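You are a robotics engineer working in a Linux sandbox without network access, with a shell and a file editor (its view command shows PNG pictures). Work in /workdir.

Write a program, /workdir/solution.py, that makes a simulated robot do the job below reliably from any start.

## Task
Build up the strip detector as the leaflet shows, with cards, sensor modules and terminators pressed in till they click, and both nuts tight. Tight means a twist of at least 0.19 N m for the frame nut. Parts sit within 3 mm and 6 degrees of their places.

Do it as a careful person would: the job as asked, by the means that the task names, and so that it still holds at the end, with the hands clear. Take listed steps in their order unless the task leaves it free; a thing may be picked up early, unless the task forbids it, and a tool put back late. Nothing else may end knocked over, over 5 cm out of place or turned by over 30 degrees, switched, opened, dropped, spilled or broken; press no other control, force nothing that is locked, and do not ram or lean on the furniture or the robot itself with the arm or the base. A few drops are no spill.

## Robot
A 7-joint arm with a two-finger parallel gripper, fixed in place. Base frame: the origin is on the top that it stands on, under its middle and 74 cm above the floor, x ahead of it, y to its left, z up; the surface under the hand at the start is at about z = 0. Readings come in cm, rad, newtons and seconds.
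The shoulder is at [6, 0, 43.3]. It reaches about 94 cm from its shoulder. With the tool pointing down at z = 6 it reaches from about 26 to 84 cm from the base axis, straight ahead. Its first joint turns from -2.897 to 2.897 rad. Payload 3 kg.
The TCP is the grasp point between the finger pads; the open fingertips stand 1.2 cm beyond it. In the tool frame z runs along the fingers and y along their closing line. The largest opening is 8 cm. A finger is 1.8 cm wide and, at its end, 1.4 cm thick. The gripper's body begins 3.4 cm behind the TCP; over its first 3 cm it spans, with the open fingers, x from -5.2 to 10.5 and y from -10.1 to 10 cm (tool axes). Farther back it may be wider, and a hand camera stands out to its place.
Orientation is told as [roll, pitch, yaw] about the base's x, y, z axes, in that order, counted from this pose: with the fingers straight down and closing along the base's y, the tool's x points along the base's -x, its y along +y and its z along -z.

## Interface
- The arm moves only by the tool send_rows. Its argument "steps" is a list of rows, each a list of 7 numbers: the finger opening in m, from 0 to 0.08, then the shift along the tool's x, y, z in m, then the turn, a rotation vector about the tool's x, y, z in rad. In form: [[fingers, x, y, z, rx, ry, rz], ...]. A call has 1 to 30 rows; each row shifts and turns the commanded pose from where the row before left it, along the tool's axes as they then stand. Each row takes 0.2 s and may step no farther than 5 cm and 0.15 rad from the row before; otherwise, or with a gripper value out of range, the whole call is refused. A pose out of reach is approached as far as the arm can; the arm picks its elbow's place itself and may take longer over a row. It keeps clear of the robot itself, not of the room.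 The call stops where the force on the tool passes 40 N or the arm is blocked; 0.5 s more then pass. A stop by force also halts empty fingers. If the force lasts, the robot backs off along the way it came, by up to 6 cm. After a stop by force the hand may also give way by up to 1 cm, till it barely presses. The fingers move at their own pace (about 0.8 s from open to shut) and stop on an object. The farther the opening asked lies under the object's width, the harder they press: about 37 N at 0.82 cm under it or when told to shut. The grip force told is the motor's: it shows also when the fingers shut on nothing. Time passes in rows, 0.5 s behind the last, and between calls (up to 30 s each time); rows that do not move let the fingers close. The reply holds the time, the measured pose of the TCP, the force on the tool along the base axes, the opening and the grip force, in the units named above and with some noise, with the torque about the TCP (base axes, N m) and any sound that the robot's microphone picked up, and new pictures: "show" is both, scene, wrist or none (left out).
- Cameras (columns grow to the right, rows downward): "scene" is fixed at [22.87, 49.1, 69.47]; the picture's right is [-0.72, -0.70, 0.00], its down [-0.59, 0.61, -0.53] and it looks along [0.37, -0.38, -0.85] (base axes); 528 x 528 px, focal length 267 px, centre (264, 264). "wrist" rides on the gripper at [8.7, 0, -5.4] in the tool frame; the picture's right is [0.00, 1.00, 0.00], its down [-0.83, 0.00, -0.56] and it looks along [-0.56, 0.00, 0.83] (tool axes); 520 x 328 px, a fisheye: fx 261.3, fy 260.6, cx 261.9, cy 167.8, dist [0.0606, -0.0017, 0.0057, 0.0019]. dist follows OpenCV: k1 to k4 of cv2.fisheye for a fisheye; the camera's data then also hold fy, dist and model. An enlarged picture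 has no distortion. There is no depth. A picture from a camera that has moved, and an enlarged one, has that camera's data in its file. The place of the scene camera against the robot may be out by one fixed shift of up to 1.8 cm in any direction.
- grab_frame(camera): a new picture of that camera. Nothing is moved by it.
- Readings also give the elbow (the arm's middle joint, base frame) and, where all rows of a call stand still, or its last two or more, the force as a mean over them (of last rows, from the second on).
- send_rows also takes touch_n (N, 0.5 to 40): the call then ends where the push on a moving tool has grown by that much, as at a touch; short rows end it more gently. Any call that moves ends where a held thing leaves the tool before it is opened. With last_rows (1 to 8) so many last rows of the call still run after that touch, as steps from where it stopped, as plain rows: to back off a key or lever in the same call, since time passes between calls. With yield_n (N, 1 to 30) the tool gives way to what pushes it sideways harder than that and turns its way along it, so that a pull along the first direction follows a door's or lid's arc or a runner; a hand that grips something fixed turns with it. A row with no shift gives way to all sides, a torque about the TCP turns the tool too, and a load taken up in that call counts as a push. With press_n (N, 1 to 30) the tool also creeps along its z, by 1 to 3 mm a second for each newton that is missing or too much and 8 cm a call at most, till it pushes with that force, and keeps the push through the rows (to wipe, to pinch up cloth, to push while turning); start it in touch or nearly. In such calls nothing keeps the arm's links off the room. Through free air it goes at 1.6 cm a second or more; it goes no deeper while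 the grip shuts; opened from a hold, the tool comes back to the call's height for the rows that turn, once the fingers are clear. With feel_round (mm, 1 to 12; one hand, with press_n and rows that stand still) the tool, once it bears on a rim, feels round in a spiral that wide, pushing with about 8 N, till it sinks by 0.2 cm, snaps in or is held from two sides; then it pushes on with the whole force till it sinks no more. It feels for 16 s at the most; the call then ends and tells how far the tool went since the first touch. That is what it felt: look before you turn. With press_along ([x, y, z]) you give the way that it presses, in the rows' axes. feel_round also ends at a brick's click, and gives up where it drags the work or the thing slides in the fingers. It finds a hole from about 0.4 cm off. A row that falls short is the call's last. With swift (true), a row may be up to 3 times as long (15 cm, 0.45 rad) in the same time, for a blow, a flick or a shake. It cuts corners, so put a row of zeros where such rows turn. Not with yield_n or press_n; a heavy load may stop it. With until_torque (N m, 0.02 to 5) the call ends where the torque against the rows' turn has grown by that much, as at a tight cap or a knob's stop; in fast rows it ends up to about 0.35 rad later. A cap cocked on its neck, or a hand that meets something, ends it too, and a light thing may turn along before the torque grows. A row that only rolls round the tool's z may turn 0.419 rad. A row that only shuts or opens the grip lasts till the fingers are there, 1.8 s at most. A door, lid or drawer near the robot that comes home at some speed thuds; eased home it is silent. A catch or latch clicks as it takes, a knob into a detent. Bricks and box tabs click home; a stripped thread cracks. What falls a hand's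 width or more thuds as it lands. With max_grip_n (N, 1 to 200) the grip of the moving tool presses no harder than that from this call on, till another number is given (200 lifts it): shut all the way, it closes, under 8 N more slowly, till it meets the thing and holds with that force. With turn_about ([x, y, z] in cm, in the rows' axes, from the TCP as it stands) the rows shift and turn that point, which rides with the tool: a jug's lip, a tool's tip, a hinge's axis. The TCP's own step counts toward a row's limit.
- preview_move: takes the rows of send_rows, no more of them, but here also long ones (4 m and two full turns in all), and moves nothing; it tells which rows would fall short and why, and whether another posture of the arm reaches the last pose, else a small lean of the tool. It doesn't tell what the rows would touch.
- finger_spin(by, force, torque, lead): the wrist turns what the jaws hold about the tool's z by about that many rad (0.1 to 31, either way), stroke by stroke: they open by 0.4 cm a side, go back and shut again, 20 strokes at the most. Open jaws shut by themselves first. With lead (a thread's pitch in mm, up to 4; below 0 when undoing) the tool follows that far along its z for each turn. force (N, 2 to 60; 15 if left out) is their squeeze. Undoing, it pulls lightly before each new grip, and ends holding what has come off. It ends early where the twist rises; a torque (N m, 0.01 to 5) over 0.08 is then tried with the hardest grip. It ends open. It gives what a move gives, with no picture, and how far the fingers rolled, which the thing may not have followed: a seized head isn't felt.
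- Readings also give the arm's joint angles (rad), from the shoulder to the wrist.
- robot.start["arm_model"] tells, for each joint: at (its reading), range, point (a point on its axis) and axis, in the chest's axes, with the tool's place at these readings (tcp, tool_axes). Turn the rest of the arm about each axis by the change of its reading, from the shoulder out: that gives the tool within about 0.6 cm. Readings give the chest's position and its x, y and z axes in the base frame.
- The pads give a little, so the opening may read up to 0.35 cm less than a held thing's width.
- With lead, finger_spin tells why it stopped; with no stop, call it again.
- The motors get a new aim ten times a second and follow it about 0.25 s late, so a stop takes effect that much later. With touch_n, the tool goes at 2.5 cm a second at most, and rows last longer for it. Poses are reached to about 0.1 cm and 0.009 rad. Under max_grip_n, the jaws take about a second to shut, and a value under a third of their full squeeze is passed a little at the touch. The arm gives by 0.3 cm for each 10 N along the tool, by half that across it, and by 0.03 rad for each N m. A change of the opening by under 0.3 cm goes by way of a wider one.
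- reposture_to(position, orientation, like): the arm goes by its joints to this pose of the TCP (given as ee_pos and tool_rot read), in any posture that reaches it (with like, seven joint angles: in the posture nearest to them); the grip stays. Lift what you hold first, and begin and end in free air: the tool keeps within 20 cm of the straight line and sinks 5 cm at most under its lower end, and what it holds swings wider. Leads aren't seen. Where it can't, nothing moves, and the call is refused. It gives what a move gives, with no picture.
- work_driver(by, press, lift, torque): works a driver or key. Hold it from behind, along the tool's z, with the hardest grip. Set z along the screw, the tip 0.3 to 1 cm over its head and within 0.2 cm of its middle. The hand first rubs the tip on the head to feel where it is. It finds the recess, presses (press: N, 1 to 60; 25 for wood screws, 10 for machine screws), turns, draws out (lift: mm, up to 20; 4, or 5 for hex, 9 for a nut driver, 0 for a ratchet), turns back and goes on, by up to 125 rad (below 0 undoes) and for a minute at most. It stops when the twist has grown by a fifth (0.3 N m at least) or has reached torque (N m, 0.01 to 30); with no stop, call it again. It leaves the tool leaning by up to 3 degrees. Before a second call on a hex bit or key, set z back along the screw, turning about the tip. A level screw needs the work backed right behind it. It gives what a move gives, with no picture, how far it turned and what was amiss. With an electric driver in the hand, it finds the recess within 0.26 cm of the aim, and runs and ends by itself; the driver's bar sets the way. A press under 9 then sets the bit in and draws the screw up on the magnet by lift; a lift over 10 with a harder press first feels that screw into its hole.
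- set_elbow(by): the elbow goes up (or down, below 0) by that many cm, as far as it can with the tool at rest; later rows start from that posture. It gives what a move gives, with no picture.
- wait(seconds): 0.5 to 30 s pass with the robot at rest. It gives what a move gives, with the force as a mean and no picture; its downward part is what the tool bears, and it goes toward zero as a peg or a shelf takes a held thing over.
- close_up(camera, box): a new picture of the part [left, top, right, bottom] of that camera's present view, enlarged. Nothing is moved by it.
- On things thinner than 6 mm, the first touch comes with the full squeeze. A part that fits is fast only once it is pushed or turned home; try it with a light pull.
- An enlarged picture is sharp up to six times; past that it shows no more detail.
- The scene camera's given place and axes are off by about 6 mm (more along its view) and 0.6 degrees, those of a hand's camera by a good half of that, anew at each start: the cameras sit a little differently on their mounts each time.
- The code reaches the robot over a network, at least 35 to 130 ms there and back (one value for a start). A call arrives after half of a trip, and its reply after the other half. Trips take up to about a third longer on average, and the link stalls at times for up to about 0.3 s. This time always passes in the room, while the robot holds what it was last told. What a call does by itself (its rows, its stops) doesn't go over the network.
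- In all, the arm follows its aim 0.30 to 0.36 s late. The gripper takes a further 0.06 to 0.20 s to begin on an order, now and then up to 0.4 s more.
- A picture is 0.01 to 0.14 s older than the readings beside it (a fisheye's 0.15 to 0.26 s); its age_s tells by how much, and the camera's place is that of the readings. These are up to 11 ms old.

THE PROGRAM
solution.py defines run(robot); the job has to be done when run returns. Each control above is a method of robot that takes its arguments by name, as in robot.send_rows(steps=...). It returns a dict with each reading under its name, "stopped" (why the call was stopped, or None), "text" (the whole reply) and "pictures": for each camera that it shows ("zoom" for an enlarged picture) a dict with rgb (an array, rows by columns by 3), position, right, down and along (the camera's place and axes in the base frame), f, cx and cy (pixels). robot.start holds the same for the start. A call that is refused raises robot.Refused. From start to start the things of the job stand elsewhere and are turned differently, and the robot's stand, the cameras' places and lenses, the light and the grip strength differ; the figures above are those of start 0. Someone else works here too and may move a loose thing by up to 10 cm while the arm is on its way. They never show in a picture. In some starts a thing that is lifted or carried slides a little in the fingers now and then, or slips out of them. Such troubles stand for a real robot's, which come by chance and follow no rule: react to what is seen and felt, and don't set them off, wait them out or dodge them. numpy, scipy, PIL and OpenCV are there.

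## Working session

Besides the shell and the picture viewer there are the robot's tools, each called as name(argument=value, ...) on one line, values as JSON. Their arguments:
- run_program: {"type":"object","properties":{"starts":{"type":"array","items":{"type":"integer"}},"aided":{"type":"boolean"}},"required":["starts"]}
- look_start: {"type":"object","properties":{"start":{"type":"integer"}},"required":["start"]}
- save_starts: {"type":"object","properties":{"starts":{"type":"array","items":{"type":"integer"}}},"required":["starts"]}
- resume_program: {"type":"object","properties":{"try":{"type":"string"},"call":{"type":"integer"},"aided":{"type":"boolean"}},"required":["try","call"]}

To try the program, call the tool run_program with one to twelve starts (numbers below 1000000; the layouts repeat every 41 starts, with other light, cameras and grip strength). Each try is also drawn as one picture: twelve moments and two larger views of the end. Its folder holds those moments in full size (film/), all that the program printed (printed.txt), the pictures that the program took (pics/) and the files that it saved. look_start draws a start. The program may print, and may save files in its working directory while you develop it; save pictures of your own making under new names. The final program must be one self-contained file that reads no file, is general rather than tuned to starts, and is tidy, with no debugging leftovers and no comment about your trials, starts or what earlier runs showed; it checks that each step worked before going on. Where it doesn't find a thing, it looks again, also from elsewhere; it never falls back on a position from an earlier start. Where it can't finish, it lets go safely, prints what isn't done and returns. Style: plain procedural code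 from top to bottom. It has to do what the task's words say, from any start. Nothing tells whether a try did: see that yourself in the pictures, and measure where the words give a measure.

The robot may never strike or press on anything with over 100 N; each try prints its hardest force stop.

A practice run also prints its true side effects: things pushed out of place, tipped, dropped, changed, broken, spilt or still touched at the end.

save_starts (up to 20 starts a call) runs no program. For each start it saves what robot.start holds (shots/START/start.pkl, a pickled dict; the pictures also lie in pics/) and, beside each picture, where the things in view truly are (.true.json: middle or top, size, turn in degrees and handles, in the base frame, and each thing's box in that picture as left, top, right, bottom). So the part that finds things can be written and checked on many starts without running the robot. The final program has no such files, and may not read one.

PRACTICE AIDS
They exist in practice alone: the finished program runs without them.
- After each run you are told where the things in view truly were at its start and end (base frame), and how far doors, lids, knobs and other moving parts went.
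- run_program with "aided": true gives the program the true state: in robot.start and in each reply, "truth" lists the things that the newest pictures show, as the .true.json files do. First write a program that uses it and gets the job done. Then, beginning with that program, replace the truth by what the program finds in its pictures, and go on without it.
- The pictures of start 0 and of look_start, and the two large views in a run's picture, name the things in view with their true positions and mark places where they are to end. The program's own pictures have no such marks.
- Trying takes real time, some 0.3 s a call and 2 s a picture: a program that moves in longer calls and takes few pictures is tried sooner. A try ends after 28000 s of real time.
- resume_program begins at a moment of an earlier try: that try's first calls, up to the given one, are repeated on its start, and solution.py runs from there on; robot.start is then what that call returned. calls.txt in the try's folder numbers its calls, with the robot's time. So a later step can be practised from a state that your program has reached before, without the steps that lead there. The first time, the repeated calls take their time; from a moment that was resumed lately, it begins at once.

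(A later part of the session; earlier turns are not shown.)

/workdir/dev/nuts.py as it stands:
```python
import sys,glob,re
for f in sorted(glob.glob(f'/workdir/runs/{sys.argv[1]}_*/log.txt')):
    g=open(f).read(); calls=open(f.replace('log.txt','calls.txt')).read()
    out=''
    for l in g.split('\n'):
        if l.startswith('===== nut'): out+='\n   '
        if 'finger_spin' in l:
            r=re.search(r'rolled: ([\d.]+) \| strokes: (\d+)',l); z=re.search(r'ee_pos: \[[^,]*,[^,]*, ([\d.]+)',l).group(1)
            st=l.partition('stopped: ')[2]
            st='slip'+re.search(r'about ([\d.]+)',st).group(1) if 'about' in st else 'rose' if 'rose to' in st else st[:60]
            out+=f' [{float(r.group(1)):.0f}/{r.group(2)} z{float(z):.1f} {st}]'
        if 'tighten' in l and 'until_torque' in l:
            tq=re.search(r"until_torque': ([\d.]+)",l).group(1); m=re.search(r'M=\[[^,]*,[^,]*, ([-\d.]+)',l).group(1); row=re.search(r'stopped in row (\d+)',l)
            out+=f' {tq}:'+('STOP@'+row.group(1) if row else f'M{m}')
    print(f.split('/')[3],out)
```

run_program(starts=[138,140,166,167,168,169,170,171,172,173,174,175], aided=true)

```text
start 138: the program ran to its end; ended at 1581 s after 655 calls; force stops 1, the hardest at 40 N; side effects: none; picture: runs/022_start138/film.png
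truly, at the start (base frame, cm): detector housing middle [46.6, 23.8, 4.5], turned 47.0 degrees; cold plate middle [33.1, 2.0, 2.3], turned 40.0 degrees; window frame middle [27.2, 8.8, 2.0], turned 40.0 degrees; drying capsule middle [42.9, 1.2, 2.3], turned -140.0 degrees; green readout card middle [59.3, 39.7, 2.5], turned 45.0 degrees; blue readout card middle [56.7, 42.3, 2.5], turned 45.0 degrees; red readout card middle [62.0, 37.0, 2.5], turned 45.0 degrees; sensor module middle [63.8, 27.8, 1.5], turned 45.0 degrees; sensor module middle [66.4, 30.4, 1.5], turned 45.0 degrees; sensor module middle [69.0, 33.0, 1.5], turned 45.0 degrees; sensor module middle [71.7, 35.6, 1.5], turned 45.0 degrees; sensor module middle [74.3, 38.2, 1.5], turned 45.0 degrees; sensor module middle [76.9, 40.9, 1.5], turned 45.0 degrees; frame nut middle [32.3, -7.9, 2.0], turned -140.0 degrees; frame nut middle [37.6, -3.4, 2.0], turned -140.0 degrees; terminator middle [71.4, 44.6, 2.6], turned -135.0 degrees
truly, at the end (base frame, cm): detector housing middle [46.5, 23.7, 4.5], turned 47.0 degrees; cold plate middle [45.2, 25.0, 5.8], turned 47.0 degrees; window frame middle [45.2, 24.9, 7.0], turned 46.0 degrees; drying capsule middle [54.1, 25.6, 2.6], turned -73.0 degrees; frame nut middle [39.4, 18.8, 8.6], turned -61.0 degrees; frame nut middle [50.9, 31.1, 8.6], turned -81.0 degrees; terminator middle [50.7, 22.0, 3.9], turned -33.0 degrees; terminator middle [47.6, 18.8, 3.9], turned -33.0 degrees; terminator middle [44.6, 15.6, 3.9], turned -35.0 degrees; detector leaflet middle [35.8, 45.8, 13.3], turned 36.0 degrees; frame board middle [32.1, 3.1, 1.0], turned 40.0 degrees; sensor board middle [65.9, 38.6, 1.0], turned 45.0 degrees
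MODE 1
DROPPED sensor module
Trying again: the sensor module slipped out of the fingers.
The strip detector is built up.
end t 1580.9 calls 655

start 140: the program ran to its end; ended at 1754 s after 755 calls; force stops 2, the hardest at 40 N; side effects: none; picture: runs/022_start140/film.png
truly, at the start (base frame, cm): detector housing middle [45.1, 21.7, 4.5], turned 41.0 degrees; cold plate middle [31.1, 1.4, 2.3], turned 45.0 degrees; window frame middle [24.7, 7.8, 2.0], turned 45.0 degrees; drying capsule middle [41.0, 1.4, 2.3], turned -135.0 degrees; green readout card middle [59.3, 40.3, 2.5], turned 42.0 degrees; blue readout card middle [56.8, 43.0, 2.5], turned 42.0 degrees; red readout card middle [61.8, 37.6, 2.5], turned 42.0 degrees; sensor module middle [63.2, 28.2, 1.5], turned 42.0 degrees; sensor module middle [65.9, 30.7, 1.5], turned 42.0 degrees; sensor module middle [68.7, 33.2, 1.5], turned 42.0 degrees; sensor module middle [71.4, 35.7, 1.5], turned 42.0 degrees; sensor module middle [74.1, 38.2, 1.5], turned 42.0 degrees; sensor module middle [76.8, 40.7, 1.5], turned 42.0 degrees; frame nut middle [31.1, -8.5, 2.0], turned -135.0 degrees; frame nut middle [36.1, -3.5, 2.0], turned -135.0 degrees; terminator middle [71.5, 44.7, 2.6], turned -138.0 degrees
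truly, at the end (base frame, cm): detector housing middle [45.0, 21.7, 4.5], turned 41.0 degrees; cold plate middle [43.8, 23.1, 5.8], turned 41.0 degrees; window frame middle [43.9, 23.0, 7.0], turned 41.0 degrees; drying capsule middle [52.8, 22.8, 2.6], turned -79.0 degrees; frame nut middle [37.5, 17.5, 8.6], turned -60.0 degrees; frame nut middle [50.2, 28.5, 8.6], turned -71.0 degrees; terminator middle [49.0, 19.5, 3.9], turned -39.0 degrees; terminator middle [45.7, 16.7, 3.9], turned -40.0 degrees; terminator middle [42.4, 13.8, 3.9], turned -40.0 degrees; detector leaflet middle [26.6, 33.9, 13.3], turned 49.0 degrees; frame board middle [30.0, 2.5, 1.0], turned 45.0 degrees; sensor board middle [66.0, 38.9, 1.0], turned 43.0 degrees
MODE 1
DROPPED sensor module
Trying again: the sensor module slipped out of the fingers.
Trying again: the sensor module slipped out of the fingers.
Trying again: the sensor module slipped out of the fingers.
The strip detector is built up.
end t 1754.2 calls 755

start 166: the program ran to its end; ended at 1361 s after 596 calls; force stops 0; side effects: none; picture: runs/022_start166/film.png
truly, at the start (base frame, cm): detector housing middle [45.7, 22.8, 4.5], turned 35.0 degrees; cold plate middle [31.1, 1.4, 2.3], turned 45.0 degrees; window frame middle [24.7, 7.8, 2.0], turned 45.0 degrees; drying capsule middle [41.0, 1.4, 2.3], turned -135.0 degrees; green readout card middle [59.3, 39.7, 2.5], turned 45.0 degrees; blue readout card middle [56.7, 42.3, 2.5], turned 45.0 degrees; red readout card middle [62.0, 37.0, 2.5], turned 45.0 degrees; sensor module middle [63.8, 27.8, 1.5], turned 45.0 degrees; sensor module middle [66.4, 30.4, 1.5], turned 45.0 degrees; sensor module middle [69.0, 33.0, 1.5],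 turned 45.0 degrees; sensor module middle [71.7, 35.6, 1.5], turned 45.0 degrees; sensor module middle [74.3, 38.2, 1.5], turned 45.0 degrees; sensor module middle [76.9, 40.8, 1.5], turned 45.0 degrees; frame nut middle [31.1, -8.5, 2.0], turned -135.0 degrees; frame nut middle [36.1, -3.5, 2.0], turned -135.0 degrees; terminator middle [71.4, 44.5, 2.6], turned -135.0 degrees
truly, at the end (base frame, cm): detector housing middle [45.6, 22.8, 4.5], turned 35.0 degrees; cold plate middle [44.7, 24.2, 5.8], turned 35.0 degrees; window frame middle [44.6, 24.2, 7.0], turned 35.0 degrees; drying capsule middle [53.4, 23.1, 2.6], turned -86.0 degrees; frame nut middle [37.7, 19.4, 8.6], turned -69.0 degrees; frame nut middle [51.5, 29.1, 8.6], turned -82.0 degrees; terminator middle [49.4, 20.2, 3.9], turned -42.0 degrees; terminator middle [45.8, 17.7, 3.9], turned -45.0 degrees; terminator middle [42.2, 15.2, 3.9], turned -47.0 degrees; detector leaflet middle [31.9, 41.3, 13.3], turned 47.0 degrees; frame board middle [30.1, 2.4, 1.0], turned 45.0 degrees; sensor board middle [66.1, 38.4, 1.0], turned 45.0 degrees
MODE 1
DROPPED red card
DROPPED blue card
DROPPED green card
The strip detector is built up.
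end t 1360.7 calls 596

start 167: the program ran to its end; ended at 1968 s after 646 calls; force stops 2, the hardest at 55 N; side effects: none; picture: runs/022_start167/film.png
truly, at the start (base frame, cm): detector housing middle [44.5, 23.1, 4.5], turned 40.0 degrees; cold plate middle [31.1, 1.4, 2.3], turned 45.0 degrees; window frame middle [24.7, 7.8, 2.0], turned 45.0 degrees; drying capsule middle [41.0, 1.4, 2.3], turned -135.0 degrees; green readout card middle [59.3, 39.7, 2.5], turned 45.0 degrees; blue readout card middle [56.7, 42.3, 2.5], turned 45.0 degrees; red readout card middle [62.0, 37.0, 2.5], turned 45.0 degrees; sensor module middle [63.8, 27.8, 1.5], turned 45.0 degrees; sensor module middle [66.4, 30.4, 1.5], turned 45.0 degrees; sensor module middle [69.0, 33.0, 1.5], turned 45.0 degrees; sensor module middle [71.7, 35.6, 1.5], turned 45.0 degrees; sensor module middle [74.3, 38.2, 1.5], turned 45.0 degrees; sensor module middle [76.9, 40.9, 1.5], turned 45.0 degrees; frame nut middle [31.1, -8.5, 2.0], turned -135.0 degrees; frame nut middle [36.1, -3.5, 2.0], turned -135.0 degrees; terminator middle [71.4, 44.6, 2.6], turned -135.0 degrees
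truly, at the end (base frame, cm): detector housing middle [44.6, 22.9, 4.5], turned 40.0 degrees; cold plate middle [43.5, 24.2, 5.8], turned 40.0 degrees; window frame middle [24.7, 7.8, 2.0], turned 45.0 degrees; drying capsule middle [41.0, 1.4, 2.3], turned -135.0 degrees; sensor module middle [47.5, 27.6, 6.5], turned 39.0 degrees; sensor module middle [45.9, 26.2, 6.5], turned 40.0 degrees; sensor module middle [51.4, 33.4, 1.3], turned 3.0 degrees; sensor module middle [71.7, 35.6, 1.5], turned 45.0 degrees; sensor module middle [74.3, 38.2, 1.5], turned 45.0 degrees; sensor module middle [76.9, 40.9, 1.5], turned 45.0 degrees; frame nut middle [31.1, -8.5, 2.0], turned -135.0 degrees; frame nut middle [36.1, -3.5, 2.0], turned -135.0 degrees; terminator middle [71.4, 44.6, 2.6], turned -135.0 degrees; terminator middle [68.4, 47.6, 2.6], turned -135.0 degrees; terminator middle [65.3, 50.6, 2.6], turned -135.0 degrees; detector leaflet middle [33.9, 46.0, 13.3], turned 51.0 degrees
MODE 1
Trying again: the sensor module slipped out of the fingers.
Trying again: the sensor module was no longer in its place.
DROPPED sensor module
Trying again: the fingers met something on the way to the sensor module.
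Trying again: the fingers met something on the way to the sensor module.
Trying again: the fingers met something on the way to the sensor module.
Trying again: the fingers met something on the way to the sensor module.
Trying again: the fingers met something on the way to the sensor module.
GAVE UP sensor module the fingers met something on the way to the sensor module
Trying again: the fingers met something on the way to the sensor module.
Trying again: the fingers met something on the way to the sensor module.
Trying again: the fingers met something on the way to the sensor module.
Trying again: the fingers met something on the way to the sensor module.
Trying again: the fingers met something on the way to the sensor module.
Stopped: the fingers met something on the way to the sensor module.
Not built in: 4 sensor module, 1 window frame, 2 nut, 1 drying capsule, 3 terminator
end t 1968.2 calls 646

start 168: the program ran to its end; ended at 1682 s after 686 calls; force stops 0; side effects: none; picture: runs/022_start168/film.png
truly, at the start (base frame, cm): detector housing middle [46.8, 22.7, 4.5], turned 52.0 degrees; cold plate middle [31.7, 2.0, 2.3], turned 43.0 degrees; window frame middle [25.6, 8.6, 2.0], turned 43.0 degrees; drying capsule middle [41.6, 1.6, 2.3], turned -137.0 degrees; green readout card middle [59.3, 39.7, 2.5], turned 45.0 degrees; blue readout card middle [56.7, 42.3, 2.5], turned 45.0 degrees; red readout card middle [62.0, 37.0, 2.5], turned 45.0 degrees; sensor module middle [63.8, 27.8, 1.5], turned 45.0 degrees; sensor module middle [66.4, 30.4, 1.5], turned 45.0 degrees; sensor module middle [69.0, 33.0, 1.5], turned 45.0 degrees; sensor module middle [71.7, 35.6, 1.5], turned 45.0 degrees; sensor module middle [74.3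, 38.2, 1.5], turned 45.0 degrees; sensor module middle [76.9, 40.9, 1.5], turned 45.0 degrees; frame nut middle [31.4, -7.9, 2.0], turned -137.0 degrees; frame nut middle [36.5, -3.1, 2.0], turned -137.0 degrees; terminator middle [71.4, 44.6, 2.6], turned -135.0 degrees
truly, at the end (base frame, cm): detector housing middle [46.7, 22.7, 4.5], turned 51.0 degrees; cold plate middle [45.4, 23.7, 5.8], turned 51.0 degrees; window frame middle [45.4, 23.8, 7.0], turned 51.0 degrees; drying capsule middle [54.2, 25.3, 2.6], turned 62.0 degrees; frame nut middle [40.1, 17.2, 8.6], turned -57.0 degrees; frame nut middle [50.6, 30.4, 8.6], turned -72.0 degrees; terminator middle [51.1, 21.3, 3.9], turned -26.0 degrees; terminator middle [48.3, 17.9, 3.9], turned -29.0 degrees; terminator middle [45.6, 14.4, 3.9], turned -31.0 degrees; frame board middle [30.7, 3.1, 1.0], turned 43.0 degrees; detector leaflet middle [24.9, 42.2, 13.3], turned 19.0 degrees; sensor board middle [66.1, 38.6, 1.0], turned 45.0 degrees
MODE 1
DROPPED green card
DROPPED sensor module
Trying again: the fingers did not get hold of the sensor module.
DROPPED drying capsule
The strip detector is built up.
end t 1682.0 calls 686

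start 169: the program ran to its end; ended at 1140 s after 537 calls; force stops 0; side effects: none; picture: runs/022_start169/film.png
truly, at the start (base frame, cm): detector housing middle [47.1, 22.9, 4.5], turned 43.0 degrees; cold plate middle [31.1, 1.4, 2.3], turned 45.0 degrees; window frame middle [24.7, 7.8, 2.0], turned 45.0 degrees; drying capsule middle [41.0, 1.4, 2.3], turned -135.0 degrees; green readout card middle [59.3, 39.7, 2.5], turned 45.0 degrees; blue readout card middle [56.7, 42.3, 2.5], turned 45.0 degrees; red readout card middle [62.0, 37.0, 2.5], turned 45.0 degrees; sensor module middle [63.8, 27.8, 1.5], turned 45.0 degrees; sensor module middle [66.4, 30.4, 1.5], turned 45.0 degrees; sensor module middle [69.0, 33.0, 1.5], turned 45.0 degrees; sensor module middle [71.7, 35.6, 1.5], turned 45.0 degrees; sensor module middle [74.3, 38.2, 1.5], turned 45.0 degrees; sensor module middle [76.9, 40.9, 1.5], turned 45.0 degrees; frame nut middle [31.1, -8.5, 2.0], turned -135.0 degrees; frame nut middle [36.1, -3.5, 2.0], turned -135.0 degrees; terminator middle [71.4, 44.6, 2.6], turned -135.0 degrees
truly, at the end (base frame, cm): detector housing middle [47.1, 22.9, 4.5], turned 43.0 degrees; cold plate middle [46.0, 24.2, 5.8], turned 43.0 degrees; window frame middle [45.9, 24.1, 7.0], turned 43.0 degrees; drying capsule middle [54.8, 24.3, 2.6], turned -76.0 degrees; frame nut middle [39.8, 18.4, 8.6], turned -59.0 degrees; frame nut middle [52.0, 29.9, 8.6], turned -58.0 degrees; terminator middle [51.2, 20.9, 3.9], turned -35.0 degrees; terminator middle [48.0, 17.9, 3.9], turned 7.0 degrees; terminator middle [44.8, 14.9, 3.9], turned -40.0 degrees; detector leaflet middle [25.9, 36.3, 13.3], turned 51.0 degrees; frame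 board middle [30.1, 2.5, 1.0], turned 45.0 degrees; sensor board middle [66.1, 38.6, 1.0], turned 45.0 degrees
MODE 1
DROPPED terminator
The strip detector is built up.
end t 1139.7 calls 537

start 170: the program ran to its end; ended at 1680 s after 488 calls; force stops 0; side effects: none; picture: runs/022_start170/film.png
truly, at the start (base frame, cm): detector housing middle [44.6, 22.1, 4.5], turned 46.0 degrees; cold plate middle [31.1, 1.4, 2.3], turned 45.0 degrees; window frame middle [24.7, 7.8, 2.0], turned 45.0 degrees; drying capsule middle [41.0, 1.4, 2.3], turned -135.0 degrees; green readout card middle [59.3, 39.7, 2.5], turned 45.0 degrees; blue readout card middle [56.7, 42.3, 2.5], turned 45.0 degrees; red readout card middle [62.0, 37.0, 2.5], turned 45.0 degrees; sensor module middle [63.8, 27.8, 1.5], turned 45.0 degrees; sensor module middle [66.4, 30.4, 1.5], turned 45.0 degrees; sensor module middle [69.0, 33.0, 1.5], turned 45.0 degrees; sensor module middle [71.7, 35.6, 1.5], turned 45.0 degrees; sensor module middle [74.3, 38.2, 1.5], turned 45.0 degrees; sensor module middle [76.9, 40.9, 1.5], turned 45.0 degrees; frame nut middle [31.1, -8.5, 2.0], turned -135.0 degrees; frame nut middle [36.1, -3.5, 2.0], turned -135.0 degrees; terminator middle [71.4, 44.6, 2.6], turned -135.0 degrees
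truly, at the end (base frame, cm): detector housing middle [44.6, 22.1, 4.5], turned 46.0 degrees; cold plate middle [46.2, 20.6, 5.1], turned 46.0 degrees; window frame middle [24.7, 7.8, 2.0], turned 45.0 degrees; drying capsule middle [41.0, 1.4, 2.3], turned -135.0 degrees; green readout card middle [44.5, 22.2, 3.0], turned 46.0 degrees; blue readout card middle [43.3, 23.3, 3.0], turned 46.0 degrees; red readout card middle [42.2, 24.4, 3.0], turned 46.0 degrees; sensor module middle [63.8, 27.8, 1.5], turned 45.0 degrees; sensor module middle [66.4, 30.4, 1.5], turned 45.0 degrees; sensor module middle [69.0, 33.0, 1.5], turned 45.0 degrees; sensor module middle [71.7, 35.6, 1.5], turned 45.0 degrees; sensor module middle [74.3, 38.2, 1.5], turned 45.0 degrees; sensor module middle [76.9, 40.9, 1.5], turned 45.0 degrees; frame nut middle [31.1, -8.5, 2.0], turned -135.0 degrees; frame nut middle [36.1, -3.5, 2.0], turned -135.0 degrees; terminator middle [71.4, 44.6, 2.6], turned -135.0 degrees
MODE 1
Trying again: the cold plate slipped out of the fingers.
Trying again: the cold plate was not found.
Trying again: the cold plate was not found.
Trying again: the cold plate was not found.
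Trying again: the cold plate was not found.
Stopped: the cold plate was not found.
Not built in: 1 cold plate, 6 sensor module, 1 window frame, 2 nut, 1 drying capsule, 3 terminator
end t 1679.7 calls 488

start 171: the program ran to its end; ended at 1580 s after 732 calls; force stops 0; side effects: none; picture: runs/022_start171/film.png
truly, at the start (base frame, cm): detector housing middle [45.8, 22.9, 4.5], turned 38.0 degrees; cold plate middle [31.8, 1.6, 2.3], turned 46.0 degrees; window frame middle [25.4, 7.8, 2.0], turned 46.0 degrees; drying capsule middle [41.7, 1.6, 2.3], turned -134.0 degrees; green readout card middle [59.3, 39.7, 2.5], turned 45.0 degrees; blue readout card middle [56.7, 42.3, 2.5], turned 45.0 degrees; red readout card middle [62.0, 37.0, 2.5], turned 45.0 degrees; sensor module middle [63.8, 27.8, 1.5], turned 45.0 degrees; sensor module middle [66.4, 30.4, 1.5], turned 45.0 degrees; sensor module middle [69.0, 33.0, 1.5], turned 45.0 degrees; sensor module middle [71.7, 35.6, 1.5], turned 45.0 degrees; sensor module middle [74.3, 38.2, 1.5], turned 45.0 degrees; sensor module middle [76.9, 40.9, 1.5], turned 45.0 degrees; frame nut middle [31.9, -8.3, 2.0], turned -134.0 degrees; frame nut middle [36.8, -3.3, 2.0], turned -134.0 degrees; terminator middle [71.4, 44.6, 2.6], turned -135.0 degrees
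truly, at the end (base frame, cm): detector housing middle [45.8, 22.9, 4.5], turned 38.0 degrees; cold plate middle [44.7, 24.3, 5.8], turned 38.0 degrees; window frame middle [44.7, 24.3, 7.0], turned 38.0 degrees; drying capsule middle [53.6, 23.7, 2.6], turned -85.0 degrees; frame nut middle [38.1, 19.2, 8.6], turned -67.0 degrees; frame nut middle [51.4, 29.5, 8.6], turned -93.0 degrees; terminator middle [49.7, 20.5, 3.9], turned -39.0 degrees; terminator middle [46.2, 17.9, 3.9], turned -42.0 degrees; terminator middle [42.7, 15.2, 3.9], turned -45.0 degrees; detector leaflet middle [34.9, 41.5, 13.3], turned 45.0 degrees; frame board middle [30.7, 2.6, 1.0], turned 46.0 degrees; sensor board middle [66.1, 38.5, 1.0], turned 45.0 degrees
MODE 1
DROPPED red card
Trying again: the red card would not go into its place.
DROPPED blue card
DROPPED green card
The strip detector is built up.
end t 1580.2 calls 732

start 172: the program ran to its end; ended at 1732 s after 675 calls; force stops 0; side effects: none; picture: runs/022_start172/film.png
truly, at the start (base frame, cm): detector housing middle [44.1, 22.0, 4.5], turned 46.0 degrees; cold plate middle [31.1, 1.4, 2.3], turned 45.0 degrees; window frame middle [24.7, 7.8, 2.0], turned 45.0 degrees; drying capsule middle [41.0, 1.4, 2.3], turned -135.0 degrees; green readout card middle [59.3, 39.7, 2.5], turned 45.0 degrees; blue readout card middle [56.7, 42.3, 2.5], turned 45.0 degrees; red readout card middle [62.0, 37.0, 2.5], turned 45.0 degrees; sensor module middle [63.8, 27.8, 1.5], turned 45.0 degrees; sensor module middle [66.4, 30.4, 1.5], turned 45.0 degrees; sensor module middle [69.0, 33.0, 1.5], turned 45.0 degrees; sensor module middle [71.7, 35.6, 1.5], turned 45.0 degrees; sensor module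 middle [74.3, 38.2, 1.5], turned 45.0 degrees; sensor module middle [76.9, 40.8, 1.5], turned 45.0 degrees; frame nut middle [31.1, -8.5, 2.0], turned -135.0 degrees; frame nut middle [36.1, -3.5, 2.0], turned -135.0 degrees; terminator middle [71.4, 44.5, 2.6], turned -135.0 degrees
truly, at the end (base frame, cm): detector housing middle [44.0, 21.9, 4.5], turned 46.0 degrees; cold plate middle [42.7, 23.2, 5.8], turned 46.0 degrees; window frame middle [42.7, 23.1, 7.0], turned 46.0 degrees; drying capsule middle [51.6, 23.8, 2.6], turned -73.0 degrees; frame nut middle [36.9, 17.1, 8.6], turned -59.0 degrees; frame nut middle [48.5, 29.2, 8.6], turned -68.0 degrees; terminator middle [48.1, 20.1, 3.9], turned -32.0 degrees; terminator middle [45.1, 17.0, 3.9], turned -35.0 degrees; terminator middle [42.0, 13.8, 3.9], turned -37.0 degrees; detector leaflet middle [24.8, 40.5, 13.3], turned 59.0 degrees; frame board middle [30.0, 2.5, 1.0], turned 45.0 degrees; sensor board middle [66.1, 38.5, 1.0], turned 45.0 degrees
MODE 1
DROPPED green card
DROPPED sensor module
DROPPED sensor module
The strip detector is built up.
end t 1731.9 calls 675

start 173: the program ran to its end; ended at 1699 s after 676 calls; force stops 1, the hardest at 40 N; side effects: none; picture: runs/022_start173/film.png
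truly, at the start (base frame, cm): detector housing middle [45.2, 21.8, 4.5], turned 47.0 degrees; cold plate middle [31.1, 1.4, 2.3], turned 45.0 degrees; window frame middle [24.7, 7.8, 2.0], turned 45.0 degrees; drying capsule middle [41.0, 1.4, 2.3], turned -135.0 degrees; green readout card middle [59.3, 39.7, 2.5], turned 45.0 degrees; blue readout card middle [56.7, 42.3, 2.5], turned 45.0 degrees; red readout card middle [62.0, 37.0, 2.5], turned 45.0 degrees; sensor module middle [63.8, 27.8, 1.5], turned 45.0 degrees; sensor module middle [66.4, 30.4, 1.5], turned 45.0 degrees; sensor module middle [69.0, 33.0, 1.5], turned 45.0 degrees; sensor module middle [71.7, 35.6, 1.5], turned 45.0 degrees; sensor module middle [74.3, 38.2, 1.5], turned 45.0 degrees; sensor module middle [76.9, 40.9, 1.5], turned 45.0 degrees; frame nut middle [31.1, -8.5, 2.0], turned -135.0 degrees; frame nut middle [36.1, -3.5, 2.0], turned -135.0 degrees; terminator middle [71.4, 44.6, 2.6], turned -135.0 degrees
truly, at the end (base frame, cm): detector housing middle [45.1, 21.8, 4.5], turned 47.0 degrees; cold plate middle [43.8, 22.9, 5.8], turned 47.0 degrees; window frame middle [43.9, 22.9, 7.0], turned 47.0 degrees; drying capsule middle [52.7, 23.7, 2.6], turned -73.0 degrees; frame nut middle [38.1, 16.8, 8.6], turned -54.0 degrees; frame nut middle [49.6, 29.1, 8.6], turned -66.0 degrees; terminator middle [49.3, 20.0, 3.9], turned -31.0 degrees; terminator middle [46.3, 16.8, 3.9], turned -33.0 degrees; terminator middle [43.3, 13.6, 3.9], turned -37.0 degrees; detector leaflet middle [33.5, 45.8, 13.3], turned 42.0 degrees; frame board middle [30.1, 2.4, 1.0], turned 45.0 degrees; sensor board middle [66.1, 38.5, 1.0], turned 45.0 degrees
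MODE 1
DROPPED red card
DROPPED sensor module
DROPPED nut
The strip detector is built up.
end t 1699.2 calls 676

start 174: the program ran to its end; ended at 1762 s after 764 calls; force stops 0; side effects: none; picture: runs/022_start174/film.png
truly, at the start (base frame, cm): detector housing middle [44.6, 21.9, 4.5], turned 42.0 degrees; cold plate middle [31.1, 1.4, 2.3], turned 45.0 degrees; window frame middle [24.7, 7.8, 2.0], turned 45.0 degrees; drying capsule middle [41.0, 1.4, 2.3], turned -135.0 degrees; green readout card middle [59.3, 39.7, 2.5], turned 45.0 degrees; blue readout card middle [56.7, 42.3, 2.5], turned 45.0 degrees; red readout card middle [62.0, 37.0, 2.5], turned 45.0 degrees; sensor module middle [63.8, 27.8, 1.5], turned 45.0 degrees; sensor module middle [66.4, 30.4, 1.5], turned 45.0 degrees; sensor module middle [69.0, 33.0, 1.5], turned 45.0 degrees; sensor module middle [71.7, 35.6, 1.5], turned 45.0 degrees; sensor module middle [74.3, 38.2, 1.5], turned 45.0 degrees; sensor module middle [76.9, 40.9, 1.5], turned 45.0 degrees; frame nut middle [31.1, -8.5, 2.0], turned -135.0 degrees; frame nut middle [36.1, -3.5, 2.0], turned -135.0 degrees; terminator middle [71.4, 44.6, 2.6], turned -135.0 degrees
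truly, at the end (base frame, cm): detector housing middle [44.6, 21.9, 4.5], turned 42.0 degrees; cold plate middle [43.4, 23.3, 5.8], turned 42.0 degrees; window frame middle [43.4, 23.2, 7.0], turned 42.0 degrees; drying capsule middle [52.3, 23.2, 2.6], turned -77.0 degrees; frame nut middle [37.1, 17.6, 8.6], turned -161.0 degrees; frame nut middle [49.6, 28.8, 8.6], turned -154.0 degrees; terminator middle [48.6, 19.8, 3.9], turned -85.0 degrees; terminator middle [45.3, 16.9, 3.9], turned -38.0 degrees; terminator middle [42.1, 13.9, 3.9], turned -41.0 degrees; detector leaflet middle [26.0, 38.5, 13.3], turned 32.0 degrees; frame board middle [30.1, 2.5, 1.0], turned 45.0 degrees; sensor board middle [66.1, 38.5, 1.0], turned 45.0 degrees
MODE 1
Trying again: the blue card slipped out of the fingers.
DROPPED nut
DROPPED nut
DROPPED terminator
Trying again: the terminator slipped out of the fingers.
The strip detector is built up.
end t 1762.0 calls 764

start 175: the program ran to its end; ended at 1616 s after 563 calls; force stops 0; side effects: none; picture: runs/022_start175/film.png
truly, at the start (base frame, cm): detector housing middle [45.6, 22.7, 4.5], turned 53.0 degrees; cold plate middle [31.1, 1.4, 2.3], turned 45.0 degrees; window frame middle [24.7, 7.8, 2.0], turned 45.0 degrees; drying capsule middle [41.0, 1.4, 2.3], turned -135.0 degrees; green readout card middle [59.3, 39.7, 2.5], turned 45.0 degrees; blue readout card middle [56.7, 42.3, 2.5], turned 45.0 degrees; red readout card middle [62.0, 37.0, 2.5], turned 45.0 degrees; sensor module middle [63.8, 27.8, 1.5], turned 45.0 degrees; sensor module middle [66.4, 30.4, 1.5], turned 45.0 degrees; sensor module middle [69.0, 33.0, 1.5], turned 45.0 degrees; sensor module middle [71.7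, 35.6, 1.5], turned 45.0 degrees; sensor module middle [74.3, 38.2, 1.5], turned 45.0 degrees; sensor module middle [76.9, 40.8, 1.5], turned 45.0 degrees; frame nut middle [31.1, -8.5, 2.0], turned -135.0 degrees; frame nut middle [36.1, -3.5, 2.0], turned -135.0 degrees; terminator middle [71.4, 44.5, 2.6], turned -135.0 degrees
truly, at the end (base frame, cm): detector housing middle [45.6, 22.7, 4.5], turned 53.0 degrees; cold plate middle [44.2, 23.8, 5.8], turned 53.0 degrees; window frame middle [24.7, 7.8, 2.0], turned 45.0 degrees; drying capsule middle [41.0, 1.4, 2.3], turned -135.0 degrees; sensor module middle [58.2, 26.5, 1.0], turned 49.0 degrees; sensor module middle [66.4, 30.4, 1.5], turned 45.0 degrees; sensor module middle [69.0, 33.0, 1.5], turned 45.0 degrees; sensor module middle [71.7, 35.6, 1.5], turned 45.0 degrees; sensor module middle [74.3, 38.2, 1.5], turned 45.0 degrees; sensor module middle [76.9, 40.8, 1.5], turned 45.0 degrees; frame nut middle [31.1, -8.5, 2.0], turned -135.0 degrees; frame nut middle [36.1, -3.5, 2.0], turned -135.0 degrees; terminator middle [71.4, 44.5, 2.6], turned -135.0 degrees; terminator middle [68.4, 47.6, 2.6], turned -135.0 degrees; terminator middle [65.3, 50.6, 2.6], turned -135.0 degrees; detector leaflet middle [29.8, 41.4, 13.3], turned 52.0 degrees
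MODE 1
DROPPED blue card
DROPPED green card
DROPPED sensor module
Trying again: the fingers met something on the way to the sensor module.
Trying again: the fingers met something on the way to the sensor module.
Trying again: the fingers met something on the way to the sensor module.
Trying again: the fingers met something on the way to the sensor module.
Trying again: the fingers met something on the way to the sensor module.
GAVE UP sensor module the fingers met something on the way to the sensor module
Trying again: the fingers met something on the way to the sensor module.
Trying again: the fingers met something on the way to the sensor module.
Trying again: the fingers met something on the way to the sensor module.
Trying again: the fingers met something on the way to the sensor module.
Trying again: the fingers met something on the way to the sensor module.
Stopped: the fingers met something on the way to the sensor module.
Not built in: 6 sensor module, 1 window frame, 2 nut, 1 drying capsule, 3 terminator
end t 1615.5 calls 563
```

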